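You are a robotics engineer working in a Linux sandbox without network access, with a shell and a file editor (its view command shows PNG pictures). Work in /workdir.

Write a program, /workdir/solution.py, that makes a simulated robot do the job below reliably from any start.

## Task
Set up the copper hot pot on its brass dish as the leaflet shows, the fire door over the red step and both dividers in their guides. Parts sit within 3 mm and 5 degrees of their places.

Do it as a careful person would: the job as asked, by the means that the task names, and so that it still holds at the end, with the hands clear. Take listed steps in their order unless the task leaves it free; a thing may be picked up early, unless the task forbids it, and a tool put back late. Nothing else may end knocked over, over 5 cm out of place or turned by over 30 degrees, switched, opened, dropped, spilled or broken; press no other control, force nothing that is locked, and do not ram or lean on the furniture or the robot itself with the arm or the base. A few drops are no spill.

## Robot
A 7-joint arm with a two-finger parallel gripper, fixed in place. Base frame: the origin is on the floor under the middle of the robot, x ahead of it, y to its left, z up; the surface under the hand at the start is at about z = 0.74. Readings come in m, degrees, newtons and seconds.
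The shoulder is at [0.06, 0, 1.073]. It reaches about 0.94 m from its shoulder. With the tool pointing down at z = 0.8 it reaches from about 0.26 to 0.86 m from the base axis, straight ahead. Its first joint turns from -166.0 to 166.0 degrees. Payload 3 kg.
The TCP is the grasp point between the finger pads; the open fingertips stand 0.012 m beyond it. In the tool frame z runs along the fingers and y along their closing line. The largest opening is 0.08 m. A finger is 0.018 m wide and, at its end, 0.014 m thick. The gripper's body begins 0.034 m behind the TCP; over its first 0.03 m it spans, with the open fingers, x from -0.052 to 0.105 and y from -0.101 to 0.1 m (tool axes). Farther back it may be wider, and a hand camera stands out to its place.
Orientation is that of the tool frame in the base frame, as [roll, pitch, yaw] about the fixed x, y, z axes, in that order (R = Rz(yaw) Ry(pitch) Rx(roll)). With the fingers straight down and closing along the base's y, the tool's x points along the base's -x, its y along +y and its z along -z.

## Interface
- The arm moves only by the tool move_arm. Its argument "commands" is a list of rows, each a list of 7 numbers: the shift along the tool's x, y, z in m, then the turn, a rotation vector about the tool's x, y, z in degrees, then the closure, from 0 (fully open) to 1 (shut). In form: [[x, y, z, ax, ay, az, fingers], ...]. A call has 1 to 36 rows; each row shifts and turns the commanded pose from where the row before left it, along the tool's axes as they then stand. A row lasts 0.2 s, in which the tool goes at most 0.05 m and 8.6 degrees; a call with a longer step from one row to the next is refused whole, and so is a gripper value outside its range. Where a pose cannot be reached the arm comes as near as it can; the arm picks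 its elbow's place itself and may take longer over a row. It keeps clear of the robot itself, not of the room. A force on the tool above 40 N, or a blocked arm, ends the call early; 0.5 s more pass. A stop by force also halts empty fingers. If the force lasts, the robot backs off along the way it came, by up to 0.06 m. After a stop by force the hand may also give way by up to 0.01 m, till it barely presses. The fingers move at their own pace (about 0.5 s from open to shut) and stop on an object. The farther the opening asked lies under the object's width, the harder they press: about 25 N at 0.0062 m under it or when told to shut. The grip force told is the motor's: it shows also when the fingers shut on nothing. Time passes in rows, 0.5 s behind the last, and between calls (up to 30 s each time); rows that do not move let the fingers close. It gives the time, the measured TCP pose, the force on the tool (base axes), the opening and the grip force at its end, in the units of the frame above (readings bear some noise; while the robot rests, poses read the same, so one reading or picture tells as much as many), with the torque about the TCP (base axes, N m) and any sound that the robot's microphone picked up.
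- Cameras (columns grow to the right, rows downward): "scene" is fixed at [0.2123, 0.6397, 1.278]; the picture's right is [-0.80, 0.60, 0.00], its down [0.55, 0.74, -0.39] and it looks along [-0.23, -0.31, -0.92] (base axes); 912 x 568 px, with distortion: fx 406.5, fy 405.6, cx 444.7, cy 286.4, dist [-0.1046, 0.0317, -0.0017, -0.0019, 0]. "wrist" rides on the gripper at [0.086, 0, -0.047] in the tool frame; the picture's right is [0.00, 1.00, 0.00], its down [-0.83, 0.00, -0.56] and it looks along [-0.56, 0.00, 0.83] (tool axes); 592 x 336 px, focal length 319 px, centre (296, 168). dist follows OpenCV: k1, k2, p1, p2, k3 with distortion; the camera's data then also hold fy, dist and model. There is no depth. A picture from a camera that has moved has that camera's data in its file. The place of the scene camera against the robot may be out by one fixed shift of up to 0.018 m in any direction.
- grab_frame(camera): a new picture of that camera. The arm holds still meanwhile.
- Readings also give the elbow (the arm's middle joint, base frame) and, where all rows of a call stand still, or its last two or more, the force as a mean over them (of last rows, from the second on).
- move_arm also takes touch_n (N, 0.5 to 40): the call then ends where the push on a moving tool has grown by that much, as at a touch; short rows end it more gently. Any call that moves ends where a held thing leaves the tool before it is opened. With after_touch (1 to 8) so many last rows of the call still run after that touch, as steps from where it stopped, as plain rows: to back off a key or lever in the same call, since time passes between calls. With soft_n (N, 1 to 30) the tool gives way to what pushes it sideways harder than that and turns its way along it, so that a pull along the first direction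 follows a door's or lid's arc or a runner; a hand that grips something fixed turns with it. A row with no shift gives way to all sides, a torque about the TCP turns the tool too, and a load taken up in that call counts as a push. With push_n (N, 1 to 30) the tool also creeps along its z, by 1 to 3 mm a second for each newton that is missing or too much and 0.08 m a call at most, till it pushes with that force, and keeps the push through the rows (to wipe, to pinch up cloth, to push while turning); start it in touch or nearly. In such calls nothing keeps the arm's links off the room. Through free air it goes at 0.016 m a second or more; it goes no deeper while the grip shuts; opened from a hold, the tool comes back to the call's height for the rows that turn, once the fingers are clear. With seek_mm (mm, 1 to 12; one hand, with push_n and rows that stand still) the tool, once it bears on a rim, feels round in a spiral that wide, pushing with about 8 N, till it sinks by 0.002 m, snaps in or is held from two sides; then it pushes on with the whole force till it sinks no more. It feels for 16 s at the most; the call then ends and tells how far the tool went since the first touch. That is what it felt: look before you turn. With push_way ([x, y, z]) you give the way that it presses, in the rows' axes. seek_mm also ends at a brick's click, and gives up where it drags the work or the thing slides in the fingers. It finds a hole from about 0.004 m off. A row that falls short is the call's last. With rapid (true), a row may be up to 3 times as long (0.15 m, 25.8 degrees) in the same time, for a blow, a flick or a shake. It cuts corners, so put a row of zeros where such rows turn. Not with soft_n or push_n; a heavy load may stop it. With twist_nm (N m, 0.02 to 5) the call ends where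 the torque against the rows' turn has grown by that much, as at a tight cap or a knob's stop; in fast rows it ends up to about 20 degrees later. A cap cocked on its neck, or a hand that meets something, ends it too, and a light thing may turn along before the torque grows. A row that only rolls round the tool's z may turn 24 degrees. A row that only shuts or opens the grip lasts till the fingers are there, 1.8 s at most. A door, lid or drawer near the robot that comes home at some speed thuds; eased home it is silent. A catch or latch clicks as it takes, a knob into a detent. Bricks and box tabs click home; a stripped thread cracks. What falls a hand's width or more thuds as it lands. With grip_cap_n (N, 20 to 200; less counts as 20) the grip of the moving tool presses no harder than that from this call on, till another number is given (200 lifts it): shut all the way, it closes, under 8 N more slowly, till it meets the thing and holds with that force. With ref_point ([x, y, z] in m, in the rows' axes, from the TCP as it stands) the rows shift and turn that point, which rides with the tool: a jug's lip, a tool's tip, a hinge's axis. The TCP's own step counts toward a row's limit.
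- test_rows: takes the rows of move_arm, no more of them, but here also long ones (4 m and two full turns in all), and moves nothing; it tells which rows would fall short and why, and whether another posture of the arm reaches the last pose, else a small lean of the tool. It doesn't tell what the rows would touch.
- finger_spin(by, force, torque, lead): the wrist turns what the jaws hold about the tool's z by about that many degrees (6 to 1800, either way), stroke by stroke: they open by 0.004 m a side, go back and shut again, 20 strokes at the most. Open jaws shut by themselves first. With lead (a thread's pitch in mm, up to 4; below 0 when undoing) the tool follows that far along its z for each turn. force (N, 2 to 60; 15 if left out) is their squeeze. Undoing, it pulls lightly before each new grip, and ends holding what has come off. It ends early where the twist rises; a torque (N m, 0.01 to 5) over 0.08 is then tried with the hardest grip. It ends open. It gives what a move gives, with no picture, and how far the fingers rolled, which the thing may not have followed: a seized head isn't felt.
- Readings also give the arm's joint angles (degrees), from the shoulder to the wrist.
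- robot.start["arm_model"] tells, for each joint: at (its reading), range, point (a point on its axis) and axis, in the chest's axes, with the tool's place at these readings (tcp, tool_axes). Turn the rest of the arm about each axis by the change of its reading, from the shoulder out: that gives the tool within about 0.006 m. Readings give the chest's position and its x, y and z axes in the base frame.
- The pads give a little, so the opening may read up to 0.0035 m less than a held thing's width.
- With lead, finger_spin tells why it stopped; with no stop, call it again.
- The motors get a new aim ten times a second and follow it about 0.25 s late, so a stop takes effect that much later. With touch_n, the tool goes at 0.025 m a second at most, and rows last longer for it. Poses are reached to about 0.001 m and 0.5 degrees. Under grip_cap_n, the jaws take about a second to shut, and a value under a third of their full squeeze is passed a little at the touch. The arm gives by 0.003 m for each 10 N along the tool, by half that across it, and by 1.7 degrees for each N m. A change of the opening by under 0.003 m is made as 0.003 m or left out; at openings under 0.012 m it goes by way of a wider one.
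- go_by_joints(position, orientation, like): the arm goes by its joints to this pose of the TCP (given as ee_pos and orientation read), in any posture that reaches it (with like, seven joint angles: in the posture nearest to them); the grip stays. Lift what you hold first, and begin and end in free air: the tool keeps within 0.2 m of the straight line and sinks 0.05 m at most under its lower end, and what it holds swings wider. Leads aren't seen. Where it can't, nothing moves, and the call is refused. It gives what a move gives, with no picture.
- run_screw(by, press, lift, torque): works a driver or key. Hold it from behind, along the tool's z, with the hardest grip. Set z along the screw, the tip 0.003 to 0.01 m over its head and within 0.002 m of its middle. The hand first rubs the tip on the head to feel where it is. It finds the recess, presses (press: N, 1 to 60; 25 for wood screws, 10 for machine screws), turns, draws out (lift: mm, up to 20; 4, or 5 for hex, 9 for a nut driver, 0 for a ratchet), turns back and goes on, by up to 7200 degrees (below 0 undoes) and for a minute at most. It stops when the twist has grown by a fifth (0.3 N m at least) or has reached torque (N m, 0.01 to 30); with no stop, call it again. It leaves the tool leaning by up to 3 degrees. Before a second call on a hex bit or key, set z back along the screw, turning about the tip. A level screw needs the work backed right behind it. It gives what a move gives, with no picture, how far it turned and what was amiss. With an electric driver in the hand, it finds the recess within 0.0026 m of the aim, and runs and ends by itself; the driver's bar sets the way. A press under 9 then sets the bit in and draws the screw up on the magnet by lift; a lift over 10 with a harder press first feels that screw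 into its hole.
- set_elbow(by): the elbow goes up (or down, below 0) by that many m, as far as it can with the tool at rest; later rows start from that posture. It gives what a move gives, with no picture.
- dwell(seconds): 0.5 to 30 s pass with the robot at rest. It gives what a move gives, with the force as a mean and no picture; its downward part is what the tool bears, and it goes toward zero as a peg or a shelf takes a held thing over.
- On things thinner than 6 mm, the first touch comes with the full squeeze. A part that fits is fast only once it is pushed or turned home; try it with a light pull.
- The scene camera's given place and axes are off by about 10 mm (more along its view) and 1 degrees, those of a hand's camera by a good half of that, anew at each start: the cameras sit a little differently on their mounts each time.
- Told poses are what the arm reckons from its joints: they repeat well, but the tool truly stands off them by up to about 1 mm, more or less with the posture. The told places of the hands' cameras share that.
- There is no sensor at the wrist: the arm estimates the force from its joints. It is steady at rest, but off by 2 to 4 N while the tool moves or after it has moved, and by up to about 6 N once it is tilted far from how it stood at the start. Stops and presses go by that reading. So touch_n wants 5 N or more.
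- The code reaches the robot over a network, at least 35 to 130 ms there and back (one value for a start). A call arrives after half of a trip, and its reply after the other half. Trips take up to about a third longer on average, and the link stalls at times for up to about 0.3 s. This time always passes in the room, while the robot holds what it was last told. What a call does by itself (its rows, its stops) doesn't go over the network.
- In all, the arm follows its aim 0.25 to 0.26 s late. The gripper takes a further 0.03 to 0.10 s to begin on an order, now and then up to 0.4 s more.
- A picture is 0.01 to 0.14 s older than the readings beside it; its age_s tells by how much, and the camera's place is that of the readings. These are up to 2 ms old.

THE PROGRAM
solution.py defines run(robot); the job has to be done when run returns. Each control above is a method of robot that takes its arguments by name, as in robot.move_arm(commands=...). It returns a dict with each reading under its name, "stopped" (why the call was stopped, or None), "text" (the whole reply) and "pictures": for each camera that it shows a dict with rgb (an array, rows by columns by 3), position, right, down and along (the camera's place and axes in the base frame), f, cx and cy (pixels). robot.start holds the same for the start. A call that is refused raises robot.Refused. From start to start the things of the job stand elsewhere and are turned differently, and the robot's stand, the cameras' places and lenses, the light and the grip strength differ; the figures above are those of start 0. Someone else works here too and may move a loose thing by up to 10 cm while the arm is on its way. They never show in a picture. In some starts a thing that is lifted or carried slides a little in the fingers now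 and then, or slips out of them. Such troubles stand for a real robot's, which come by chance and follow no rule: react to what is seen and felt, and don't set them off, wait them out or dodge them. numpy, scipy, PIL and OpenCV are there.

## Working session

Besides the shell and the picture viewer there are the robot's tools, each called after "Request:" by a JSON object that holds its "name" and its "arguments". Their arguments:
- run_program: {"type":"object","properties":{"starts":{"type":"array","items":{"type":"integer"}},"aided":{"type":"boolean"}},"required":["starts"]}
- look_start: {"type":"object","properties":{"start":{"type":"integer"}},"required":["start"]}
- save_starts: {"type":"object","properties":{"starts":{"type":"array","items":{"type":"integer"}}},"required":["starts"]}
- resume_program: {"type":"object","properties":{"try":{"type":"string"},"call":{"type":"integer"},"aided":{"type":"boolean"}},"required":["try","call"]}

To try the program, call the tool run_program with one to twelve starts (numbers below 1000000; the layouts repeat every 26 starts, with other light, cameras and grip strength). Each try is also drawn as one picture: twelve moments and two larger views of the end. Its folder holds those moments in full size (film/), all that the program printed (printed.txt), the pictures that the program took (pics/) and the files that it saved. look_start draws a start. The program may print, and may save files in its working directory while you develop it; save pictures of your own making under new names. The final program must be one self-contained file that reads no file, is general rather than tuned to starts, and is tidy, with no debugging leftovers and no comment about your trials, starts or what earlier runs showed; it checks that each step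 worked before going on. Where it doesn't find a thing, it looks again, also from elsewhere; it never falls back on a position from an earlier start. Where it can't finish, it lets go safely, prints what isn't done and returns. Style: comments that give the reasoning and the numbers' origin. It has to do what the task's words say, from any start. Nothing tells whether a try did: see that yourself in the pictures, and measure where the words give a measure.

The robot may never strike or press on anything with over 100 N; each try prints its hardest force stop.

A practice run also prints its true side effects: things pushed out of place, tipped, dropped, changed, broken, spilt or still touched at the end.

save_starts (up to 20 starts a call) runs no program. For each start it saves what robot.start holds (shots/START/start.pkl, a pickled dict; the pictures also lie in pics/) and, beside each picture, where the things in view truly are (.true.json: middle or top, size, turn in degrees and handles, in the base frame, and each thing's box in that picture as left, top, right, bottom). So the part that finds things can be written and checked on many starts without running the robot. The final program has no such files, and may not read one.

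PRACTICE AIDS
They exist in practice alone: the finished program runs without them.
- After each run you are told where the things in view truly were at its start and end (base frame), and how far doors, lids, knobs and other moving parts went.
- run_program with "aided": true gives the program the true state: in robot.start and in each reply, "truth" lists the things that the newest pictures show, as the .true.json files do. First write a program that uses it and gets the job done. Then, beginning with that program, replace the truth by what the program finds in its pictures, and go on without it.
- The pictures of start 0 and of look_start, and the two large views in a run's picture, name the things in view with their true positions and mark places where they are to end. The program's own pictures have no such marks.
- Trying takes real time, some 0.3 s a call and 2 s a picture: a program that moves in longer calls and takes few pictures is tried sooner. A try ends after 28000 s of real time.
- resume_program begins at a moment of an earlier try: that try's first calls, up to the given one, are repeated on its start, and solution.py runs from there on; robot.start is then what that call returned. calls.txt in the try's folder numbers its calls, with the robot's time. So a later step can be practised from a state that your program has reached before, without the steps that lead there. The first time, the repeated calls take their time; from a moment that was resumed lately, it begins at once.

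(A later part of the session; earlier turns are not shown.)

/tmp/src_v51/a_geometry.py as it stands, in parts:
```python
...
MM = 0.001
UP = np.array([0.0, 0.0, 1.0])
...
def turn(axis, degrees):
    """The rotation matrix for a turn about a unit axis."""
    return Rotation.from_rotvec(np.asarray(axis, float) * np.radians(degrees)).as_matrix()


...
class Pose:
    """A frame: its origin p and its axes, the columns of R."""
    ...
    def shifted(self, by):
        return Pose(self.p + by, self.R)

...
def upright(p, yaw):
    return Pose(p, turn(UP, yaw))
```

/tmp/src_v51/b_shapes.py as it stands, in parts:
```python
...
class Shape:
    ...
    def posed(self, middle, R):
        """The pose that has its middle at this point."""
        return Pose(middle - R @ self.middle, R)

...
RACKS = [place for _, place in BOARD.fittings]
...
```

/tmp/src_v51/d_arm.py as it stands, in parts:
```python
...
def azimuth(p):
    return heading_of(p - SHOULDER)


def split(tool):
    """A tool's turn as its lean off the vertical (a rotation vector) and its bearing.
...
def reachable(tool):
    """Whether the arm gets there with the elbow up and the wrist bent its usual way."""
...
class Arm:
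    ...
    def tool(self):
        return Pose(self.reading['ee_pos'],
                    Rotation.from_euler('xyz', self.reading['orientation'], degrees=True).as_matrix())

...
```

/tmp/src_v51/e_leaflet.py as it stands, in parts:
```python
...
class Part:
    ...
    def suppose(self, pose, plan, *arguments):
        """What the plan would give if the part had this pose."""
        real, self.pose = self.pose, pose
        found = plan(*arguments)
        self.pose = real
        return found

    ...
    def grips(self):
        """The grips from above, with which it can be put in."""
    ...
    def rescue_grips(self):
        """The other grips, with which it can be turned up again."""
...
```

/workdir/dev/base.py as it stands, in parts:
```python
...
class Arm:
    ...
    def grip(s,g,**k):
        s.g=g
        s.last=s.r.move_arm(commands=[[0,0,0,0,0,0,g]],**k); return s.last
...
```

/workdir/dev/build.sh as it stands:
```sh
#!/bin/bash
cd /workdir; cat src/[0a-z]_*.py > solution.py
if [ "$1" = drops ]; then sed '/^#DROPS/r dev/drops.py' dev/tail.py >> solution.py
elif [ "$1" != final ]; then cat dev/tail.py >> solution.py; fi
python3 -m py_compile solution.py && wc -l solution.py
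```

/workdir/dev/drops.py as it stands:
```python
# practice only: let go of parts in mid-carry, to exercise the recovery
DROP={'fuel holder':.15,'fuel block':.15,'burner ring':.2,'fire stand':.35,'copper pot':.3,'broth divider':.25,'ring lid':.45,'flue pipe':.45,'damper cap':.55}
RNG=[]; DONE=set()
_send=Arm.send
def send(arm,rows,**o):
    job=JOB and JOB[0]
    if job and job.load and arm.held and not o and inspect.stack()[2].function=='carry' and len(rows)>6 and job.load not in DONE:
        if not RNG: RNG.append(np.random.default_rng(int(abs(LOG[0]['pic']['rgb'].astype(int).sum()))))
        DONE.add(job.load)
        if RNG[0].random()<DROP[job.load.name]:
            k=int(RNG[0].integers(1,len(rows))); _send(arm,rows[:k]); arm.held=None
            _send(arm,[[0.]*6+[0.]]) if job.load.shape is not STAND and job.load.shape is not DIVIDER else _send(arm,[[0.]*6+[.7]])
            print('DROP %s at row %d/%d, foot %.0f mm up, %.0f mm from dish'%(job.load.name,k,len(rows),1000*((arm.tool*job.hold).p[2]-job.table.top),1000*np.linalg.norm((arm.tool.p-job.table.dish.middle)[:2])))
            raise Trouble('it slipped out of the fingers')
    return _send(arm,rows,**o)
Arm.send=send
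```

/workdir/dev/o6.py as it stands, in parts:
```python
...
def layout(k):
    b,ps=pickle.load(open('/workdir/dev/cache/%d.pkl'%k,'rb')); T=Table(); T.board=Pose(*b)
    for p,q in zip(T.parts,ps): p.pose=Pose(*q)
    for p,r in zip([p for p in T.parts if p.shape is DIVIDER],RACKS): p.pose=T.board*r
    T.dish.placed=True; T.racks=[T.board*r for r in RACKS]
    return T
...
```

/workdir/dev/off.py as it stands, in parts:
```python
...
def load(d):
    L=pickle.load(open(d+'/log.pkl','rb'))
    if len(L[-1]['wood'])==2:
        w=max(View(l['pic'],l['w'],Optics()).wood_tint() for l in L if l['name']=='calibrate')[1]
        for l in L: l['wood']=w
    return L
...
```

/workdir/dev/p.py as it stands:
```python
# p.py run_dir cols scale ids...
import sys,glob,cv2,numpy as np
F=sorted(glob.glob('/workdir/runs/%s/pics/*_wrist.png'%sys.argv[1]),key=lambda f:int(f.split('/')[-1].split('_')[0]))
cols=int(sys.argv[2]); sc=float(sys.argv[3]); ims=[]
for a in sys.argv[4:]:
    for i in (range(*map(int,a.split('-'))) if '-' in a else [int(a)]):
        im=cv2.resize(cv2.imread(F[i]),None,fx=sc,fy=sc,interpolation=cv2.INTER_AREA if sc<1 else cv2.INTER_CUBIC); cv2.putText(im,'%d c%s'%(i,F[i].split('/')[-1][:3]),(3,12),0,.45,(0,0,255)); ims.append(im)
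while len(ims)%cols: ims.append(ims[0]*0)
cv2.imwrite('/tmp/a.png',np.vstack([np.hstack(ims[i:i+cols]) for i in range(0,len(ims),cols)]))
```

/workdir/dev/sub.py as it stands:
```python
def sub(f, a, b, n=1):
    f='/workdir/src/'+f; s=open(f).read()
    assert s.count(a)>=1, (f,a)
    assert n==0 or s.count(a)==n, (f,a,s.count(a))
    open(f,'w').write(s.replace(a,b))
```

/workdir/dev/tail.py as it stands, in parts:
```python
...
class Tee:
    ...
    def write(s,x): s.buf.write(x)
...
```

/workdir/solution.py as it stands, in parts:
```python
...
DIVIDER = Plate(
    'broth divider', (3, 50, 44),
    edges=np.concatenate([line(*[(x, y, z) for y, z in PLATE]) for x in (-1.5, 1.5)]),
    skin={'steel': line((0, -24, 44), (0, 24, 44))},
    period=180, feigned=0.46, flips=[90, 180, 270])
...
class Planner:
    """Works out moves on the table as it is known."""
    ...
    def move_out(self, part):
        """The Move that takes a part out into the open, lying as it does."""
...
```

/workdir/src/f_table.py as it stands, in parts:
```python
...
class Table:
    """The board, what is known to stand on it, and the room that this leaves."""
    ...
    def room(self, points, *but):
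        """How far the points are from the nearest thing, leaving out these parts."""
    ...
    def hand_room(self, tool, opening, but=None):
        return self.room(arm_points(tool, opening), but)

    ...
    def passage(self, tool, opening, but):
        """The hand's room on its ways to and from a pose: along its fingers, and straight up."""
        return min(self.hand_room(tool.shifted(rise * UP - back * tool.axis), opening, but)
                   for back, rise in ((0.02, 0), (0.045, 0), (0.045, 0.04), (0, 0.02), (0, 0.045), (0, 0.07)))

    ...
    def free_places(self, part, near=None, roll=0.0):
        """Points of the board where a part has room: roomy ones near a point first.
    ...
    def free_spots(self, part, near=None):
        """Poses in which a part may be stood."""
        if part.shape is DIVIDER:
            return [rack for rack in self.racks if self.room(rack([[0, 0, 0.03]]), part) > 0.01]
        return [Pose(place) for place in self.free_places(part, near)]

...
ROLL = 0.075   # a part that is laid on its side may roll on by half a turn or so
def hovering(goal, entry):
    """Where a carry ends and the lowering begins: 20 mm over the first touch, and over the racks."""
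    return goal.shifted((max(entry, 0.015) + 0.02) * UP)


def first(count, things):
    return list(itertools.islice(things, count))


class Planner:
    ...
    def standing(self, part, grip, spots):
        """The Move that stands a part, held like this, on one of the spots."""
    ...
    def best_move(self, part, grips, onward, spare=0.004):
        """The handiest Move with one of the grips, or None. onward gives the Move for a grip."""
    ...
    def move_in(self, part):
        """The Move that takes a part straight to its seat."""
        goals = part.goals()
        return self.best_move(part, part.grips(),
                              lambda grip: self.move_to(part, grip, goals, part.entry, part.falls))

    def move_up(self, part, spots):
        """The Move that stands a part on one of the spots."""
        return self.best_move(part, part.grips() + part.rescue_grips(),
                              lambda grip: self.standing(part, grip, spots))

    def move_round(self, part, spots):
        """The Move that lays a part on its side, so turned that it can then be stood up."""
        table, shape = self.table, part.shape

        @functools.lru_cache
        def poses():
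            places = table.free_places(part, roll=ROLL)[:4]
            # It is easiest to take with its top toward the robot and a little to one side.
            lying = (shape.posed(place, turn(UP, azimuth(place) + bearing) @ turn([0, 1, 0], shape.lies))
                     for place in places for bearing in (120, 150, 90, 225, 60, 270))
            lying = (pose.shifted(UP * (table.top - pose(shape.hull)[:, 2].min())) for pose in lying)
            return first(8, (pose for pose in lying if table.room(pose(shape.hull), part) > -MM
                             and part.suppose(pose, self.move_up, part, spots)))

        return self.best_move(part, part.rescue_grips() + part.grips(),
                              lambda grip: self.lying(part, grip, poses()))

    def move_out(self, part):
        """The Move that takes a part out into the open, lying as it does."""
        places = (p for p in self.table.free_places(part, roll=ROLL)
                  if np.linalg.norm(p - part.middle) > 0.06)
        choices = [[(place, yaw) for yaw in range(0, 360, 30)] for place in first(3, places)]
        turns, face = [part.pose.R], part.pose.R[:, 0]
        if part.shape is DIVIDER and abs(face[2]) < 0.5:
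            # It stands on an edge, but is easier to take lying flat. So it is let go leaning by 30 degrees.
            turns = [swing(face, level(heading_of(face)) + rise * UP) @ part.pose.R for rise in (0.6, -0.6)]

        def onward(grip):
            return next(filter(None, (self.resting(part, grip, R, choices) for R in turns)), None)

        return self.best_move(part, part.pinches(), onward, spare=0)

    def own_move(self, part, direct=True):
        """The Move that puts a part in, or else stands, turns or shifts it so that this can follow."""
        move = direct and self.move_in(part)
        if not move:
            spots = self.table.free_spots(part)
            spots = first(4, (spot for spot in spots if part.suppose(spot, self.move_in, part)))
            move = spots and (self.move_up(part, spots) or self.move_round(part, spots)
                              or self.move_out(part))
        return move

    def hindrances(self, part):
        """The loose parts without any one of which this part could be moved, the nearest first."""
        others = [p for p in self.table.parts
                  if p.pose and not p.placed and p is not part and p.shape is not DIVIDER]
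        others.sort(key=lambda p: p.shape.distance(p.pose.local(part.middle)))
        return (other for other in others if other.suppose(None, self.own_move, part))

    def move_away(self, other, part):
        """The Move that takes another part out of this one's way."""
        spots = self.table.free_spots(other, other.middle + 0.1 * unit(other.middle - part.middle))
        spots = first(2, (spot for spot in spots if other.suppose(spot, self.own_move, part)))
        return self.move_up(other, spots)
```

```bash
cd /workdir && cat /tmp/o19_0.txt; cat dev/tail.py; dev/build.sh; cat >> solution.py <<'E'

_own = Planner.own_move
_done = []
def _hack(self, part, direct=True):
    if part.shape is DIVIDER and not _done and self.table.parts[5].placed:
        _done.append(1)
        m = self.move_out(part)
        print('HACK topple', bool(m))
        if m: return m
    return _own(self, part, direct)
Planner.own_move = _hack
E
python3 -m py_compile solution.py
```

```text
 3 flip 90: tfR! ! tfR! tR! tfR! tR! 110s
 3 flip 180: tR! tfR! tfR! 70s


# ======== practice harness (not part of the final program) ========
import pickle, time, traceback, inspect, sys, io
np.set_printoptions(precision=1, suppress=True, linewidth=200)
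LOG=[]; TRUTH={}; EVENTS=[]; JOB=[]
class Proxy:
    def __init__(s,r): s.r=r; s.start=r.start; s.Refused=r.Refused; s.t=0; s.n=0
    def __getattr__(s,k):
        f=getattr(s.r,k)
        def g(**a):
            o=f(**a); s.n+=1
            s.t=o.get('time',s.t)
            if k=='move_arm':
                EVENTS.append((s.n,s.t,o['ee_pos'],o['grip_width'],o['stopped'],o['contact_force'],o['joint angles'],len(a['commands']),inspect.stack()[3].function,o['text'][-200:]))
                if o['stopped'] and 'as much as was asked' not in o['stopped']: print('   [call %d t=%.0f] STOP %s at %s'%(s.n,s.t,o['stopped'][:70],o['ee_pos']))
            if k=='grab_frame':
                s.last=o
            return o
        return g
def _truth(name,near):
    c=[t for t in LOG[-1]['truth'] if t['name']==name]
    return min(c,key=lambda t:np.linalg.norm(np.array(t['centre'])-near)) if c else None
def cmp(tag,shape,pose,m=None):
    if pose is None: print('  ',tag,shape.name,'NONE'); return
    mid=pose(shape.middle); t=_truth(shape.name,mid)
    o='   %-8s %-13s'%(tag,shape.name)
    o+=' err %s tilt %.1f/%d'%((mid-t['centre'])*1000,pose.tilt,t['tilt']) if t else ' at %s tilt %.1f'%(mid*1000,pose.tilt)
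    if shape.period: o+=' yaw %.1f/%s'%(pose.yaw,t and t['yaw'])
    if m: o+=' e%.2f c%.2f s%.2f'%(m.edges,m.colour,m.seen)
    print(o)
def hook(name,cls=Job):
    def deco(fn):
        old=getattr(cls,name)
        setattr(cls,name,lambda self,*a,**k: fn(self,lambda: old(self,*a,**k),*a,**k))
    return deco
@hook('picture')
def _(job,call):
    v=call(); o=job.robot.last; T=job.table; JOB[:]=[job]
    st=[f.function for f in inspect.stack() if f.function in Job.__dict__ and f.function not in('picture','look','work')]
    LOG.append(dict(name=st[0] if st else '',part=getattr(job,'now',''),pic=o['pictures']['wrist'],w=job.arm.width,truth=o.get('truth',[]),slip=(job.optics.slip.p,job.optics.slip.R),wood=job.optics.wood,call=job.robot.n,
        parts=[(p.name,p.pose and (p.pose.p,p.pose.R),p.placed) for p in T.parts],load=job.load and (job.load.name,job.hold.p,job.hold.R),board=T.board and (T.board.p,T.board.R)))
    return v
@hook('calibrate')
def _(job,call):
    call(); cmp('calib',DISH,job.table.dish.pose); print('   slip',job.optics.slip.p*1000,Rotation.from_matrix(job.optics.slip.R).as_rotvec(degrees=True),'wood',np.round(job.optics.wood,2).tolist())
@hook('survey')
def _(job,call,views):
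    call(); T=job.table; miss=[p.name for p in T.parts if not p.pose]
    print('   survey pic %d board'%len(LOG),T.board.p*1000,round(T.board.yaw,1))
    if miss: print('survey misses',miss)
    for p in T.parts:
        if p.pose and not p.placed: cmp('survey',p.shape,p.pose)
@hook('fit_in')
def _(job,call,part):
    job.now=part.name; print('== %s  call %d pic %d t=%.0f'%(part.name,job.robot.n,len(LOG),job.robot.t)); return call()
@hook('locate')
def _(job,call,part):
    v=call(); cmp('locate',part.shape,part.pose,(job.finder.aim(v,part),Match(part.shape,part.pose,v))[1])
    if part.base:
        off=part.place().local(part.middle)-part.shape.middle
        if np.linalg.norm(off)<.02: print('   off place' if part.seated() else 'NOT SEATED '+part.name,off*1000,'tilt %.1f'%part.pose.tilt,'rel dish',job.table.dish.pose.local(part.pose.p)*1000)
    return v
@hook('seek')
def _(job,call,part):
    print('seek %s, call %d pic %d'%(part.name,job.robot.n,len(LOG))); call(); cmp('seek',part.shape,part.pose)
@hook('feel',Arm)
def _(arm,call,goal,*a):
    s=call(); who=inspect.stack()[2].function
    if a[1]<10 or s>.002: print('   feel %s: short %.1f lean %.0f bearing %.0f'%(who,s*1000,angle_between(arm.tool.axis,-UP),split(arm.tool)[1]),arm.reading['contact_force'])
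    return s
@hook('make_room')
def _(job,call,part):
    print('make_room %s, call %d pic %d'%(part.name,job.robot.n,len(LOG))); call()
@hook('uncover_lid')
def _(job,call,f,v):
    r=call(); print('UNCOVER' if r else '   uncover',(job.table.parts[8].pose.p-job.table.dish.pose.p)*1000); return r
@hook('check_stack')
def _(job,call):
    b=job.table.dish.pose; call(); print('check_stack: dish moved',(job.table.dish.pose.p-b.p)*1000,'%.1f'%wrap(job.table.dish.pose.yaw-b.yaw))
@hook('make')
def _(job,call,m,views):
    if m:
        t=m.start*m.grip.tool; seat=m.part.base.pose and np.linalg.norm(m.goal.p-m.part.place().p)<.001
        print('%smove %s from tilt %.0f to %s tilt %.0f: width %.0f part lean %.0f world lean %.0f/%.0f room %.1f short %.0f run %.0f, call %d'%('   ' if seat and m.start.tilt<30 else '',m.part.name,m.start.tilt,'seat' if seat else 'board',m.goal.tilt,m.grip.width*1000,m.grip.lean,angle_between(t.axis,-UP),angle_between((m.goal*m.grip.tool).axis,-UP),1000*job.table.hand_room(t,m.grip.opening,m.part),m.short*1000,m.run*1000,job.robot.n))
    return call()
@hook('take')
def _(job,call,part,grip):
    try: call()
    finally: print('   width %.1f'%(job.arm.width*1000))
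@hook('recover')
def _(job,call):
    if job.load: print('   recover: tool',job.arm.tool.p*1000,'foot %.0f up, %.0f from dish, call %d t=%.0f'%(1000*((job.arm.tool*job.hold).p[2]-job.table.top),1000*np.linalg.norm((job.arm.tool.p-job.table.dish.middle)[:2]),job.robot.n,job.robot.t))
    call()
#DROPS
class Tee:
    def __init__(s): s.old=sys.stdout; s.buf=io.StringIO()
    def write(s,x): s.buf.write(x)
    def flush(s): pass
_run=run
def run(robot):
    t=time.process_time(); p=Proxy(robot); sys.stdout=Tee()
    try: _run(p)
    except Exception: print(traceback.format_exc())
    pickle.dump(LOG,open('log.pkl','wb')); pickle.dump(EVENTS,open('events.pkl','wb'))
    txt=sys.stdout.buf.getvalue(); sys.stdout=sys.stdout.old; open('full.txt','w').write(txt)
    print('\n'.join([l[:150] for l in txt.split('\n') if l and (not l.startswith(('  ','==','survey')) or 'STOP' in l or 'File' in l)][:30]))
    print('cpu %.0f s, %d pictures'%(time.process_time()-t,len(LOG)))
2235 solution.py
```

Request:
{"name": "run_program", "arguments": {"starts": [1058,216,217], "aided": true}}

```text
start 1058: the program ran to its end; ended at 1580 s after 496 calls; force stops 0; side effects: none; picture: runs/052_start1058/film.png
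truly, at the start (base frame, m): fuel holder middle [0.06, 0.627, 0.763], turned -62.0 degrees; fuel block middle [0.05, 0.541, 0.76], turned 176.0 degrees; burner ring middle [0.173, 0.56, 0.765], turned -153.0 degrees; fire stand middle [-0.096, 0.617, 0.783], turned 0.0 degrees; copper pot middle [-0.02, 0.791, 0.803], turned 0.0 degrees; broth divider middle [0.442, 0.61, 0.774], turned 0.0 degrees; ring lid middle [0.474, 0.771, 0.77], turned 73.0 degrees; flue pipe middle [0.389, 0.609, 0.783], turned -138.0 degrees; damper cap middle [0.284, 0.629, 0.766], turned 97.0 degrees
truly, at the end (base frame, m): fire stand middle [0.212, 0.77, 0.788], turned 0.0 degrees; copper pot middle [0.212, 0.77, 0.862], turned 0.0 degrees; broth divider middle [0.017, 0.633, 0.753], turned 79.0 degrees; broth divider middle [0.212, 0.717, 0.845], turned 0.0 degrees; ring lid middle [0.474, 0.771, 0.77], turned 73.0 degrees; flue pipe middle [0.389, 0.609, 0.783], turned -138.0 degrees; damper cap middle [0.284, 0.629, 0.766], turned 97.0 degrees; bamboo board middle [0.212, 0.725, 0.752], turned 0.0 degrees; brass dish middle [0.212, 0.77, 0.76], turned 0.0 degrees
ort 1 run 0, call 184
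move broth divider from tilt 90 to board tilt 90: width 50 part lean 60 world lean 30/30 room 0.5 short 1 run 0, call 200
move broth divider from tilt 90 to board tilt 90: width 50 part lean 60 world lean 30/30 room 0.5 short 1 run 0, call 216
move broth divider from tilt 90 to board tilt 90: width 50 part lean 85 world lean 5/5 room 0.5 short 1 run 0, call 232
move broth divider from tilt 90 to board tilt 90: width 50 part lean 75 world lean 15/15 room 0.5 short 1 run 0, call 248
move broth divider from tilt 90 to board tilt 90: width 44 part lean 90 world lean 0/0 room 0.5 short 1 run 0, call 264
move broth divider from tilt 90 to board tilt 90: width 50 part lean 45 world lean 45/45 room 0.5 short 1 run 0, call 280
move broth divider from tilt 90 to board tilt 90: width 50 part lean 40 world lean 50/50 room 0.5 short 1 run 0, call 296
move broth divider from tilt 90 to board tilt 90: width 50 part lean 40 world lean 50/50 room 0.5 short 1 run 0, call 312
move broth divider from tilt 90 to board tilt 90: width 44 part lean 90 world lean 0/0 room 0.5 short 1 run 0, call 328
move broth divider from tilt 90 to board tilt 90: width 50 part lean 40 world lean 50/50 room 0.5 short 1 run 0, call 344
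move broth divider from tilt 90 to board tilt 90: width 50 part lean 70 world lean 20/20 room 0.5 short 1 run 0, call 361
move broth divider from tilt 90 to board tilt 90: width 50 part lean 65 world lean 25/25 room 0.5 short 1 run 0, call 377
move broth divider from tilt 90 to board tilt 90: width 50 part lean 50 world lean 40/40 room 0.5 short 1 run 0, call 393
move broth divider from tilt 90 to board tilt 90: width 50 part lean 45 world lean 45/45 room 0.5 short 1 run 0, call 409
broth divider: the fingers met something on their way down
move broth divider from tilt 90 to board tilt 90: width 44 part lean 90 world lean 0/0 room 0.5 short 1 run 0, call 418
move broth divider from tilt 90 to board tilt 90: width 50 part lean 60 world lean 30/30 room 0.5 short 1 run 0, call 434
   [call 442 t=1390] STOP stopped in row 9: the held thing left the tool; the commanded pose is  at [-0.0692, 0.6862, 0.803]
broth divider: it slipped out of the fingers
seek broth divider, call 443 pic 106
move broth divider from tilt 90 to board tilt 90: width 50 part lean 60 world lean 30/30 room 0.5 short 1 run 0, call 451
move broth divider from tilt 90 to board tilt 90: width 50 part lean 75 world lean 15/15 room 0.5 short 1 run 0, call 467
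cpu 575 s, 117 pictures

start 216: the program ran to its end; ended at 897 s after 384 calls; force stops 0; side effects: none; picture: runs/052_start216/film.png
truly, at the start (base frame, m): fuel holder middle [0.062, 0.555, 0.763], turned 0.0 degrees; fuel block middle [0.228, 0.578, 0.766], turned -69.0 degrees; burner ring middle [0.21, 0.492, 0.761], turned -19.0 degrees; fire stand middle [-0.091, 0.56, 0.783], turned 14.0 degrees; copper pot middle [0.03, 0.741, 0.803], turned 0.0 degrees; broth divider middle [0.492, 0.56, 0.774], turned 0.0 degrees; broth divider middle [0.572, 0.56, 0.774], turned 0.0 degrees; ring lid middle [0.526, 0.758, 0.77], turned 107.0 degrees; flue pipe middle [0.393, 0.585, 0.783], turned 114.0 degrees; damper cap middle [0.318, 0.57, 0.766], turned 98.0 degrees
truly, at the end (base frame, m): copper pot middle [0.262, 0.72, 0.862], turned 2.0 degrees; ring lid middle [0.262, 0.72, 0.887], turned 137.0 degrees; flue pipe middle [0.263, 0.72, 0.934], turned 115.0 degrees; damper cap middle [0.263, 0.721, 0.973], turned 98.0 degrees; brass dish middle [0.262, 0.72, 0.76], turned 0.0 degrees; bamboo board middle [0.262, 0.675, 0.752], turned 0.0 degrees
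fuel holder: it is no longer where it was
seek fuel holder, call 30 pic 14
HACK topple True
move broth divider from tilt 1 to board tilt 31: width 3 part lean 0 world lean 1/31 room 11.0 short 0 run 0, call 133
seek broth divider, call 144 pic 44
move broth divider from tilt 90 to board tilt 90: width 50 part lean 40 world lean 50/50 room 0.5 short 1 run 0, call 176
move broth divider from tilt 90 to board tilt 0: width 50 part lean 65 world lean 25/65 room 0.5 short 5 run 0, call 192
   [call 199 t=463] STOP stopped in row 5: the held thing left the tool; the commanded pose is  at [0.0227, 0.6224, 0.797]
broth divider: it slipped out of the fingers
seek broth divider, call 200 pic 59
move broth divider from tilt 90 to board tilt 0: width 50 part lean 65 world lean 25/65 room 0.5 short 5 run 0, call 208
   [call 236 t=546] STOP stopped in row 10: the held thing left the tool; the commanded pose is at [0.431, 0.6989, 0.8841]
broth divider: it slipped out of the fingers
seek broth divider, call 237 pic 67
move broth divider from tilt 90 to board tilt 90: width 50 part lean 95 world lean 5/5 room 0.5 short 1 run 100, call 245
move broth divider from tilt 90 to board tilt 0: width 50 part lean 60 world lean 30/60 room 0.5 short 0 run 0, call 260
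NOT SEATED ring lid [-0.5  2.5  0.3] tilt 0.2 rel dish [ -0.3   2.6 116.6]
move ring lid from tilt 0 to board tilt 0: width 52 part lean 0 world lean 0/0 room 13.2 short 0 run 0, call 320
The hot pot is set up.
cpu 135 s, 98 pictures

start 217: the program ran to its end; ended at 695 s after 285 calls; force stops 0; side effects: none; picture: runs/052_start217/film.png
truly, at the start (base frame, m): fuel holder middle [0.062, 0.555, 0.763], turned 0.0 degrees; fuel block middle [0.145, 0.515, 0.766], turned 5.0 degrees; burner ring middle [0.216, 0.576, 0.765], turned 65.0 degrees; fire stand middle [-0.073, 0.559, 0.783], turned 88.0 degrees; copper pot middle [0.03, 0.741, 0.803], turned 0.0 degrees; broth divider middle [0.492, 0.56, 0.774], turned 0.0 degrees; broth divider middle [0.572, 0.56, 0.774], turned 0.0 degrees; ring lid middle [0.46, 0.733, 0.77], turned 93.0 degrees; flue pipe middle [0.338, 0.561, 0.783], turned -28.0 degrees; damper cap middle [0.301, 0.489, 0.757], turned 11.0 degrees; bamboo board middle [0.262, 0.675, 0.752], turned 0.0 degrees; brass dish middle [0.262, 0.72, 0.76], turned 0.0 degrees
truly, at the end (base frame, m): copper pot middle [0.262, 0.721, 0.862], turned -2.0 degrees; ring lid middle [0.261, 0.722, 0.887], turned -3.0 degrees; flue pipe middle [0.262, 0.72, 0.934], turned -18.0 degrees; damper cap middle [0.262, 0.72, 0.973], turned 12.0 degrees; bamboo board middle [0.262, 0.675, 0.752], turned 0.0 degrees
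HACK topple True
move broth divider from tilt 0 to board tilt 31: width 3 part lean 0 world lean 0/31 room 15.0 short 0 run 0, call 118
seek broth divider, call 129 pic 37
move broth divider from tilt 90 to board tilt 0: width 50 part lean 40 world lean 50/40 room 0.5 short 1 run 0, call 161
   [call 169 t=404] STOP stopped in row 4: the held thing left the tool; the commanded pose is  at [0.0922, 0.5713, 0.8168]
broth divider: it slipped out of the fingers
seek broth divider, call 170 pic 49
move broth divider from tilt 90 to board tilt 0: width 50 part lean 40 world lean 50/40 room 0.5 short 1 run 0, call 178
   [call 186 t=452] STOP stopped in row 9: the held thing left the tool; the commanded pose is  at [0.177, 0.5681, 0.8329]
broth divider: it slipped out of the fingers
seek broth divider, call 187 pic 54
move broth divider from tilt 90 to board tilt 0: width 50 part lean 40 world lean 50/40 room 0.5 short 1 run 0, call 195
The hot pot is set up.
cpu 108 s, 79 pictures
```

```bash
cd /workdir; grep -n "" runs/052_start1058/full.txt | sed -n '1,400p' | grep -n -A70 "HACK" | cut -c1-190 | head -120
```

```text
73:73:HACK topple True
74-74:move broth divider from tilt 1 to board tilt 31: width 50 part lean 0 world lean 1/31 room 18.5 short 0 run 0, call 141
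75-75:   feel take: short 0.6 lean 1 bearing -58 [1.9, -0.7, -0.8]
76-76:   width 49.3
77-77:   feel lower: short 2.4 lean 31 bearing 27 [1.6, 0.6, 1.1]
78-78:== broth divider  call 152 pic 46 t=416
79-79:seek broth divider, call 152 pic 46
80-80:   seek     broth divider err [0.4 0.4 0. ] tilt 89.8/90 yaw -61.1/73.0
81-81:   locate   broth divider err [-0.   0.5  0.2] tilt 90.0/90 yaw -60.3/73.0 e0.58 c1.00 s1.00
82-82:== broth divider  call 160 pic 50 t=435
83-83:   locate   broth divider err [-0.   0.6 -1.5] tilt 0.4/0 yaw -0.2/0.0 e0.72 c1.00 s0.99
84-84:   move broth divider from tilt 0 to seat tilt 0: width 3 part lean 8 world lean 8/8 room 9.8 short 0 run 0, call 164
85-85:   feel take: short 0.8 lean 8 bearing 37 [1.6, 0.0, -0.7]
86-86:   width 2.9
87-87:   feel lower: short 2.5 lean 8 bearing 12 [0.1, -1.7, 0.5]
88-88:== broth divider  call 176 pic 53 t=481
89-89:   locate   broth divider err [ 0.1  0.  -0.9] tilt 0.8/0 yaw -0.3/0.0 e0.68 c0.88 s0.99
90-90:   off place [ 0.3  0.8 -0.1] tilt 0.8 rel dish [  0.3 -53.5  70.4]
91-91:== broth divider  call 180 pic 55 t=489
92-92:   locate   broth divider err [0.2 0.3 0.2] tilt 90.0/90 yaw -60.2/77.0 e0.61 c1.00 s1.00
93-93:move broth divider from tilt 90 to board tilt 90: width 50 part lean 60 world lean 30/30 room 0.5 short 1 run 0, call 184
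94-94:   feel take: short 0.5 lean 30 bearing 27 [0.1, -0.4, 2.0]
95-95:   feel take: short 4.4 lean 30 bearing 27 [-0.6, -0.5, 2.1]
96-96:   width 49.0
97-97:   feel lower: short 1.1 lean 30 bearing -37 [2.7, -0.6, -1.6]
98-98:== broth divider  call 196 pic 58 t=547
99-99:   locate   broth divider err [-0.8  0.1  0.2] tilt 90.0/90 yaw -119.9/80.0 e0.67 c1.00 s1.00
100-100:move broth divider from tilt 90 to board tilt 90: width 50 part lean 60 world lean 30/30 room 0.5 short 1 run 0, call 200
101-101:   feel take: short 0.9 lean 30 bearing -36 [1.2, -0.1, -0.4]
102-102:   feel take: short 4.2 lean 30 bearing -36 [1.1, -0.8, 1.1]
103-103:   width 49.0
104-104:   feel lower: short 0.3 lean 30 bearing -37 [2.6, -1.0, -0.7]
105-105:== broth divider  call 212 pic 61 t=599
106-106:   locate   broth divider err [-0.   0.   0.2] tilt 90.0/90 yaw -119.9/80.0 e0.69 c1.00 s1.00
107-107:move broth divider from tilt 90 to board tilt 90: width 50 part lean 60 world lean 30/30 room 0.5 short 1 run 0, call 216
108-108:   feel take: short 0.5 lean 30 bearing -37 [-0.1, -0.5, -0.2]
109-109:   feel take: short 4.2 lean 30 bearing -37 [1.2, -1.1, -0.1]
110-110:   width 49.0
111-111:   feel lower: short 1.0 lean 30 bearing 26 [0.8, 0.6, -1.0]
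112-112:== broth divider  call 228 pic 64 t=653
113-113:   locate   broth divider err [-0.   0.2  0.2] tilt 90.0/90 yaw -60.4/77.0 e0.71 c1.00 s1.00
114-114:move broth divider from tilt 90 to board tilt 90: width 50 part lean 85 world lean 5/5 room 0.5 short 1 run 0, call 232
115-115:   feel take: short 0.8 lean 5 bearing 26 [2.9, 0.1, 1.4]
116-116:   feel take: short 4.3 lean 5 bearing 26 [1.2, -1.2, -0.5]
117-117:   width 49.0
118-118:   feel lower: short 1.2 lean 5 bearing 19 [0.6, -0.7, 0.3]
119-119:== broth divider  call 244 pic 67 t=704
120-120:   locate   broth divider err [-0.2 -0.1  0.2] tilt 90.0/90 yaw -60.2/79.0 e0.65 c1.00 s1.00
121-121:move broth divider from tilt 90 to board tilt 90: width 50 part lean 75 world lean 15/15 room 0.5 short 1 run 0, call 248
122-122:   feel take: short 1.1 lean 15 bearing 19 [0.5, -0.9, 0.0]
123-123:   feel take: short 4.3 lean 15 bearing 19 [0.8, 0.2, 0.3]
124-124:   width 49.0
125-125:   feel lower: short 0.6 lean 15 bearing 26 [1.5, 0.4, 1.8]
126-126:== broth divider  call 260 pic 70 t=753
127-127:   locate   broth divider err [-0.7  0.5  0.2] tilt 90.0/90 yaw -59.7/77.0 e0.59 c1.00 s1.00
128-128:move broth divider from tilt 90 to board tilt 90: width 44 part lean 90 world lean 0/0 room 0.5 short 1 run 0, call 264
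129-129:   feel take: short 0.5 lean 0 bearing -64 [0.6, -2.0, 0.8]
130-130:   feel take: short 4.2 lean 0 bearing -64 [1.1, -2.1, 0.3]
131-131:   width 42.8
132-132:   feel lower: short 0.3 lean 0 bearing 19 [3.1, 0.0, -0.4]
133-133:== broth divider  call 276 pic 73 t=802
134-134:   locate   broth divider err [-0.8  0.6  0.2] tilt 90.0/90 yaw 30.3/79.0 e0.67 c1.00 s0.99
135-135:move broth divider from tilt 90 to board tilt 90: width 50 part lean 45 world lean 45/45 room 0.5 short 1 run 0, call 280
136-136:   feel take: short 0.4 lean 45 bearing -70 [2.7, -0.7, 3.4]
137-137:   feel take: short 3.9 lean 45 bearing -70 [1.5, -1.5, 2.1]
138-138:   width 49.0
139-139:   feel lower: short 0.6 lean 45 bearing 86 [0.3, -0.1, -1.4]
140-140:== broth divider  call 292 pic 76 t=858
141-141:   locate   broth divider err [-0.6  0.3  0.2] tilt 90.0/90 yaw -179.4/80.0 e0.50 c1.00 s0.99
142-142:move broth divider from tilt 90 to board tilt 90: width 50 part lean 40 world lean 50/50 room 0.5 short 1 run 0, call 296
143-143:   feel take: short 0.8 lean 50 bearing 86 [0.1, -0.2, -2.0]
```

View /workdir/runs/052_start1058/film.png

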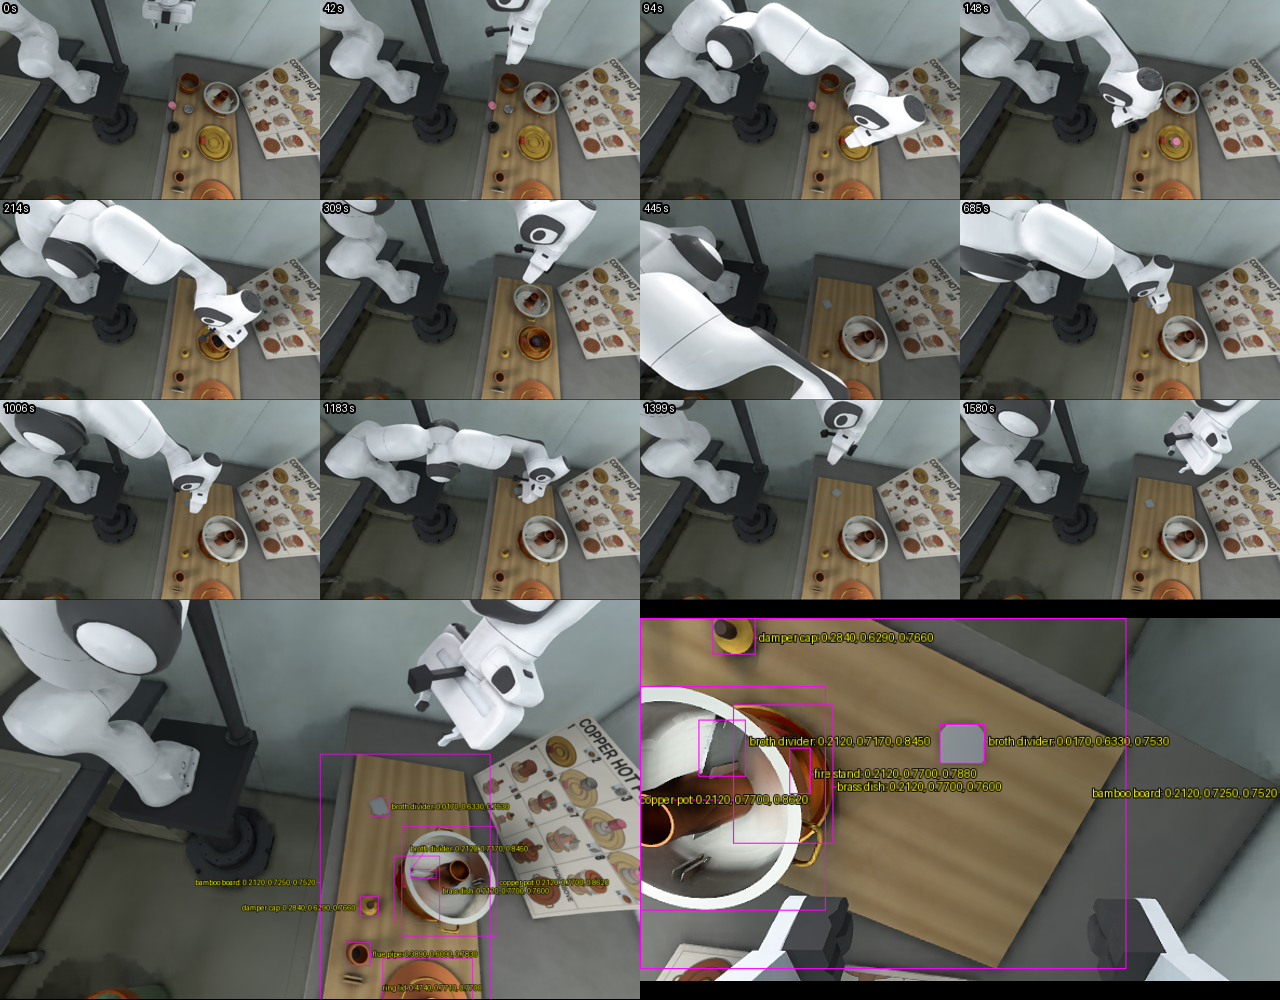

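```bash
cd /workdir && cat dev/o6.py | head -40; cat > dev/o20.py <<'E'
import pickle,sys,time
exec(''.join(open('/workdir/src/'+f).read() for f in ['a_geometry.py','b_shapes.py','c_vision.py','d_arm.py','e_leaflet.py','f_table.py']))
L=pickle.load(open('/workdir/runs/052_start1058/log.pkl','rb'))
e=L[58]
T=Table(); T.board=Pose(*e['board']); T.racks=[T.board*r for r in RACKS]
for p,(n,pose,placed) in zip(T.parts,e['parts']): p.pose=pose and Pose(*pose); p.placed=placed
P=Planner(T); d=T.parts[7]
print(d.pose.p,d.pose.tilt,[r.p for r in T.racks])
spots=T.free_spots(d); print([bool(d.suppose(s,P.move_in,d)) for s in spots])
for g in d.rescue_grips():
    if g.lean<66 and g.width>.01 and g.cost!=3:
        o=[]
        for s in spots:
            for a in (0,180):
                t=s*upright((0,0,0),a)*g.tool
                o.append('%d%d %5.1f %5.1f'%(reachable(t),reachable(hovering(s*upright((0,0,0),a),.014)*g.tool),1000*T.hand_room(t.shifted(.005*UP),g.opening,d),1000*T.passage(t.shifted(.005*UP),g.opening,d)))
        if g.width>.045 and g.cost<3.5 and g.tool.p[0]>0: print('%.0f w%.0f'%(g.lean,g.width*1000),' | '.join(o),bool(P.standing(d,g,spots)))
E
python3 dev/o20.py
```

```text
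# offline planning through the whole job on each layout
exec(open('/workdir/dev/off.py').read())
def layout(k):
    b,ps=pickle.load(open('/workdir/dev/cache/%d.pkl'%k,'rb')); T=Table(); T.board=Pose(*b)
    for p,q in zip(T.parts,ps): p.pose=Pose(*q)
    for p,r in zip([p for p in T.parts if p.shape is DIVIDER],RACKS): p.pose=T.board*r
    T.dish.placed=True; T.racks=[T.board*r for r in RACKS]
    return T
if __name__=='__main__':
  for k in list(range(26))[int(sys.argv[1])::2]:
    T=layout(k); P=Planner(T); o='%2d'%k; t0=time.time()
    for p in T.parts[1:]:
        m=P.own_move(p)
        if not m: o+=' [%s STUCK]'%p.name
        elif not m.entry: o+=' [%s regrip]'%p.name
        else:
            t=m.start*m.grip.tool; a,b,c=angle_between(t.axis,-UP),m.short*1000,1000*T.hand_room(t,m.grip.opening,p)
            if a>20 or b>8 or c<5: o+=' %s %.0f°/%.0f/%.0f'%(p.name[-4:],a,b,c)
        p.pose=p.place(); p.placed=True
    print(o,'%.0fs'%(time.time()-t0),flush=True)
[-0.00236032  0.69869466  0.75318174] 89.9999999657295 [array([0.44129437, 0.6079999 , 0.75168173]), array([0.52129381, 0.6077027 , 0.75168172])]
[True, True]
```

```bash
cd /workdir && sed -i 's/if g.width>.045 and g.cost<3.5 and g.tool.p\[0\]>0: print/if g.width>.045 and abs(g.tool.p[2]-.037)<1e-4 and g.tool.p[0]>0: print/' dev/o20.py && python3 dev/o20.py
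```

```text
[-0.00236032  0.69869466  0.75318174] 89.9999999657295 [array([0.44129437, 0.6079999 , 0.75168173]), array([0.52129381, 0.6077027 , 0.75168172])]
[True, True]
30 w50 11  22.5  34.3 | 11  -1.7  14.3 | 00  22.5  34.3 | 11  22.5  24.6 True
35 w50 00  22.1  33.9 | 11   0.8  10.9 | 00  22.1  32.2 | 11  18.3  20.3 True
40 w50 00  21.8  31.4 | 11   1.9   7.7 | 00  21.8  33.8 | 11  10.8  15.1 True
45 w50 00  21.6  30.2 | 11   0.2   2.8 | 00  21.6  31.0 | 11   7.3   6.2 True
50 w50 00  18.1  30.7 | 11  -0.8   0.2 | 00  21.5  31.9 | 11   7.3  -0.5 False
55 w50 00  12.2  25.9 | 11  -1.3   0.2 | 00  21.6  32.0 | 11   6.5   0.8 False
60 w50 00   6.5  19.1 | 11  -1.3  -0.8 | 00  21.8  31.9 | 11   6.5   0.8 False
65 w50 00   0.9  12.3 | 11  -1.3  -1.8 | 00  21.5  30.9 | 11   0.9  -0.5 False
65 w50 00 -20.6 -12.2 | 00 -20.6 -12.2 | 00 -20.6 -12.2 | 00 -20.6 -12.2 False
60 w50 00 -11.0  -3.0 | 00 -11.0  -3.0 | 00 -11.0  -1.0 | 00 -11.0  -3.0 False
55 w50 00  -2.9  -3.5 | 00  -2.9  -3.5 | 00  -2.9   8.5 | 00  -2.9  -3.5 False
50 w50 00  -5.6   6.4 | 00  -5.6  -5.6 | 00   5.6  18.4 | 00  -5.6  -1.4 False
45 w50 00   2.4  16.5 | 00  -0.8  -6.8 | 00  14.4  28.5 | 01  -0.8   0.0 False
40 w50 00  11.6  26.9 | 00   1.9   5.8 | 00  21.8  33.8 | 11   0.2   0.0 False
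35 w50 00  20.9  33.5 | 11   0.8  13.4 | 00  22.1  32.2 | 11   0.0   0.8 True
30 w50 11  22.5  34.3 | 11   1.5  17.0 | 00  22.5  34.3 | 11   0.8   1.0 True
```

```bash
cd /workdir && cat > dev/o21.py <<'E'
exec(open('/workdir/dev/o20.py').read().split("for g in d.rescue")[0])
t0=time.time()
print('up',bool(P.move_up(d,spots)),time.time()-t0)
places=T.free_places(d,roll=ROLL); print(np.round(places,3),[round(azimuth(p)) for p in places])
for place in places[:8]:
    o=''
    for b in range(0,360,30):
        pose=DIVIDER.posed(place,turn(UP,azimuth(place)+b)@turn([0,1,0],90)); pose=pose.shifted(UP*(T.top-pose(DIVIDER.hull)[:,2].min()))
        m=d.suppose(pose,P.move_up,d,spots); o+=' %d:%s'%(b,'%.0f'%m.grip.lean if m else '-')
    print(np.round(place[:2],2),o,'%.0f'%(time.time()-t0),flush=True)
E
timeout 500 python3 dev/o21.py
```

```text
[-0.00236032  0.69869466  0.75318174] 89.9999999657295 [array([0.44129437, 0.6079999 , 0.75168173]), array([0.52129381, 0.6077027 , 0.75168172])]
[True, True]
up False 0.7251439094543457
[[ 0.016  0.635  0.752]
 [-0.013  0.68   0.752]
 [-0.044  0.635  0.752]
 [-0.073  0.68   0.752]
 [-0.028  0.74   0.752]
 [-0.028  0.8    0.752]
 [-0.073  0.77   0.752]] [94, 96, 99, 101, 97, 96, 100]
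[0.02 0.63]  0:- 30:- 60:- 90:- 120:- 150:- 180:- 210:- 240:- 270:- 300:- 330:- 10
[-0.01  0.68]  0:- 30:- 60:- 90:- 120:- 150:- 180:- 210:- 240:- 270:- 300:- 330:- 18
[-0.04  0.63]  0:- 30:- 60:- 90:- 120:- 150:- 180:- 210:- 240:- 270:- 300:- 330:- 26
[-0.07  0.68]  0:- 30:- 60:- 90:- 120:- 150:- 180:- 210:- 240:- 270:- 300:- 330:- 33
[-0.03  0.74]  0:- 30:- 60:- 90:- 120:- 150:- 180:- 210:- 240:- 270:- 300:- 330:- 40
[-0.03  0.8 ]  0:- 30:- 60:- 90:- 120:- 150:- 180:- 210:- 240:- 270:- 300:- 330:- 43
[-0.07  0.77]  0:- 30:- 60:- 90:- 120:- 150:- 180:- 210:- 240:- 270:- 300:- 330:- 49
```

```bash
cd /workdir && python3 - <<'E'
exec(open('dev/sub.py').read())
s=open('src/f_table.py').read()
a=s.index("    def move_round(self, part, spots):"); b=s.index("    def move_out(self, part):")
s=s[:a]+'''    def handy_poses(self, part, spots):
        """Poses in which a part lies on the open board so that it can be stood on one of the spots."""
        table, shape = self.table, part.shape
        # It is easiest to take with its top toward the robot and a little to one side.
        lying = (shape.posed(place, turn(UP, azimuth(place) + bearing) @ turn([0, 1, 0], shape.lies))
                 for place in table.free_places(part, roll=ROLL)[:4]
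                 for bearing in (120, 150, 90, 225, 60, 270))
        lying = (pose.shifted(UP * (table.top - pose(shape.hull)[:, 2].min())) for pose in lying)
        return first(8, (pose for pose in lying if table.room(pose(shape.hull), part) > -MM
                         and part.suppose(pose, self.move_up, part, spots)))

    def move_round(self, part, poses):
        """The Move that lays a part on its side as one of the poses does."""
        return self.best_move(part, part.rescue_grips() + part.grips(),
                              lambda grip: self.lying(part, grip, poses))

'''+s[b:]
open('src/f_table.py','w').write(s)
sub('f_table.py','''        move = direct and self.move_in(part)
        if not move:
            spots = self.table.free_spots(part)
            spots = first(4, (spot for spot in spots if part.suppose(spot, self.move_in, part)))
            move = spots and (self.move_up(part, spots) or self.move_round(part, spots)
                              or self.move_out(part))
        return move
''','''        move = direct and self.move_in(part)
        if move:
            return move
        spots = self.table.free_spots(part)
        spots = first(4, (spot for spot in spots if part.suppose(spot, self.move_in, part)))
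        move = spots and self.move_up(part, spots)
        if move or not spots:
            return move
        poses = self.handy_poses(part, spots)
        if part.shape is DIVIDER and not poses:
            return None   # the way into the racks is barred, and no shifting of the divider mends that
        return self.move_round(part, poses) or self.move_out(part)
''')
E
python3 dev/lint.py; dev/build.sh final; cat dev/off.py | head; cat > dev/o22.py <<'E'
exec(open('/workdir/dev/o6.py').read().split("if __name__")[0])
for k in [int(a) for a in sys.argv[1:]]:
    T=layout(k); P=Planner(T)
    for p in T.parts[1:7]: p.pose=p.place(); p.placed=True
    d=T.parts[7]; d.pose=None; pl=T.free_places(d,T.board([.1,-.08,.012]))[0]
    pose=DIVIDER.posed(pl,turn(UP,k*47)@turn([0,1,0],90)); d.pose=pose.shifted(UP*(T.top-pose(DIVIDER.hull)[:,2].min())); s=''; t0=time.time()
    for i in range(6):
        m=P.own_move(d)
        if not m:
            for o in P.hindrances(d):
                m=P.move_away(o,d)
                if m: break
            if not m: s+='X'; break
            o.pose=m.goal; s+='[%s]'%o.name; continue
        d.pose=m.goal
        if m.entry>.03: s+='!'; break
        s+='R(%.0f)'%m.grip.lean if m.entry else 'f'
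    print(k,s,'%.0fs'%(time.time()-t0),flush=True)
E
(timeout 560 python3 dev/o22.py 18 0 2 4 6 8 10 12 14 16 20 22 24 > /tmp/o22_0.txt 2>&1 &) ; timeout 560 python3 dev/o22.py 5 1 3 7 9 11 13 15 17 19 21 23 25 > /tmp/o22_1.txt 2>&1; cat /tmp/o22_*.txt
```

```text
unused []
2131 solution.py
import pickle,sys,time,glob,os
os.environ['OMP_NUM_THREADS']='1';os.environ['OPENBLAS_NUM_THREADS']='1'
for f in sorted(glob.glob('/workdir/src/[a-z]_*.py')): exec(compile(open(f).read(),f,'exec'))
cv2.setNumThreads(1)
np.set_printoptions(precision=1,suppress=True,linewidth=200)
SH={s.name:s for s in (DISH,HOLDER,BLOCK,BURNER,STAND,POT,DIVIDER,LID,FLUE,CAP)}
class Fake:
    start=dict(ee_pos=[.4,.4,1],orientation=[180,0,180],grip_width=.08)
def load(d):
    L=pickle.load(open(d+'/log.pkl','rb'))
5 fR(40)! 9s
1 fR(40)! 7s
3 fR(40)! 15s
7 fR(40)! 21s
9 fR(40)! 9s
11 fR(40)! 8s
13 fR(40)! 15s
15 R(40)! 1s
17 fR(40)! 15s
19 R(45)! 1s
21 fR(40)! 7s
23 R(60)! 1s
25 fR(40)! 7s
```

```bash
sleep 150; cat /tmp/o22_0.txt
```

```text
18 [flue pipe]fR(40)! 126s
0 fR(40)! 16s
2 fR(40)! 7s
4 R(65)! 1s
6 R(55)! 1s
8 fR(60)! 12s
10 fR(40)! 7s
12 fR(40)! 10s
14 fR(40)! 8s
16 fR(40)! 7s
20 fR(40)! 8s
22 R(40)! 1s
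24 fR(40)! 7s
```

```bash
cd /workdir && grep -A48 "HACK" runs/052_start217/full.txt | cut -c1-170; python3 dev/p.py 052_start217 4 0.55 46-58
```

```text
HACK topple True
move broth divider from tilt 0 to board tilt 31: width 3 part lean 0 world lean 0/31 room 15.0 short 0 run 0, call 118
   feel take: short 0.5 lean 0 bearing 37 [-1.1, -0.8, 1.2]
   width 2.4
   feel lower: short 2.0 lean 31 bearing 29 [-0.1, -1.6, 3.5]
== broth divider  call 129 pic 37 t=303
seek broth divider, call 129 pic 37
   seek     broth divider err [0.5 0.  0.5] tilt 89.7/90 yaw -150.3/81.0
   locate   broth divider err [0.2 0.3 0.5] tilt 90.0/90 yaw -151.2/81.0 e0.57 c1.00 s0.99
== broth divider  call 137 pic 41 t=322
   locate   broth divider err [ 0.1  0.  -1.3] tilt 0.3/0 yaw -0.5/0.0 e0.79 c1.00 s0.99
   move broth divider from tilt 0 to seat tilt 0: width 3 part lean 8 world lean 8/8 room 9.8 short 0 run 0, call 141
   feel take: short 0.5 lean 8 bearing 43 [0.5, 0.4, 1.1]
   width 3.0
   feel lower: short 2.2 lean 9 bearing 15 [0.6, -1.9, 4.6]
== broth divider  call 153 pic 44 t=366
   locate   broth divider err [ 0.3  0.1 -1.1] tilt 0.5/0 yaw -2.5/-2.0 e0.75 c0.91 s0.99
   off place [ 0.7  2.  -0.5] tilt 0.5 rel dish [ -0.8 -51.8  70. ]
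== broth divider  call 157 pic 46 t=374
   locate   broth divider err [0.2 0.2 0.5] tilt 90.0/90 yaw -151.2/84.0 e0.53 c1.00 s0.99
move broth divider from tilt 90 to board tilt 0: width 50 part lean 40 world lean 50/40 room 0.5 short 1 run 0, call 161
   feel take: short 0.7 lean 50 bearing 117 [1.3, -0.3, 0.9]
   feel take: short 3.8 lean 50 bearing 117 [1.2, -0.3, 1.8]
   width 48.8
   [call 169 t=404] STOP stopped in row 4: the held thing left the tool; the commanded pose is  at [0.0922, 0.5713, 0.8168]
broth divider: it slipped out of the fingers
   recover: tool [ 92.2 571.3 816.8] foot 51 up, 226 from dish, call 169 t=404
== broth divider  call 170 pic 49 t=406
seek broth divider, call 170 pic 49
   seek     broth divider err [ 0.4 -0.1  0.3] tilt 89.7/90 yaw -153.9/84.0
   locate   broth divider err [ 0.2 -0.   0.5] tilt 90.0/90 yaw -155.1/84.0 e0.54 c1.00 s0.99
move broth divider from tilt 90 to board tilt 0: width 50 part lean 40 world lean 50/40 room 0.5 short 1 run 0, call 178
   feel take: short 1.1 lean 50 bearing 115 [-0.5, 0.1, 1.5]
   feel take: short 3.4 lean 50 bearing 115 [0.1, 0.2, 1.6]
   width 49.0
   [call 186 t=452] STOP stopped in row 9: the held thing left the tool; the commanded pose is  at [0.177, 0.5681, 0.8329]
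broth divider: it slipped out of the fingers
   recover: tool [177.  568.1 832.9] foot 64 up, 174 from dish, call 186 t=452
== broth divider  call 187 pic 54 t=454
seek broth divider, call 187 pic 54
   seek     broth divider err [ 0.5 -1.   0.7] tilt 90.5/90 yaw 177.0/84.0
   locate   broth divider err [ 0.1 -0.2  0.5] tilt 90.0/90 yaw 176.1/84.0 e0.52 c0.99 s0.99
move broth divider from tilt 90 to board tilt 0: width 50 part lean 40 world lean 50/40 room 0.5 short 1 run 0, call 195
   feel take: short 0.9 lean 50 bearing 94 [0.9, 0.5, 2.6]
   feel take: short 3.6 lean 50 bearing 94 [1.1, 0.2, 2.3]
   width 49.0
   feel lower: short 0.7 lean 40 bearing -49 [1.2, -0.1, 1.2]
== broth divider  call 207 pic 59 t=511
   locate   broth divider err [-0.1 -0.4 -1.2] tilt 0.5/0 yaw -0.5/180.0 e0.77 c1.00 s0.99
```

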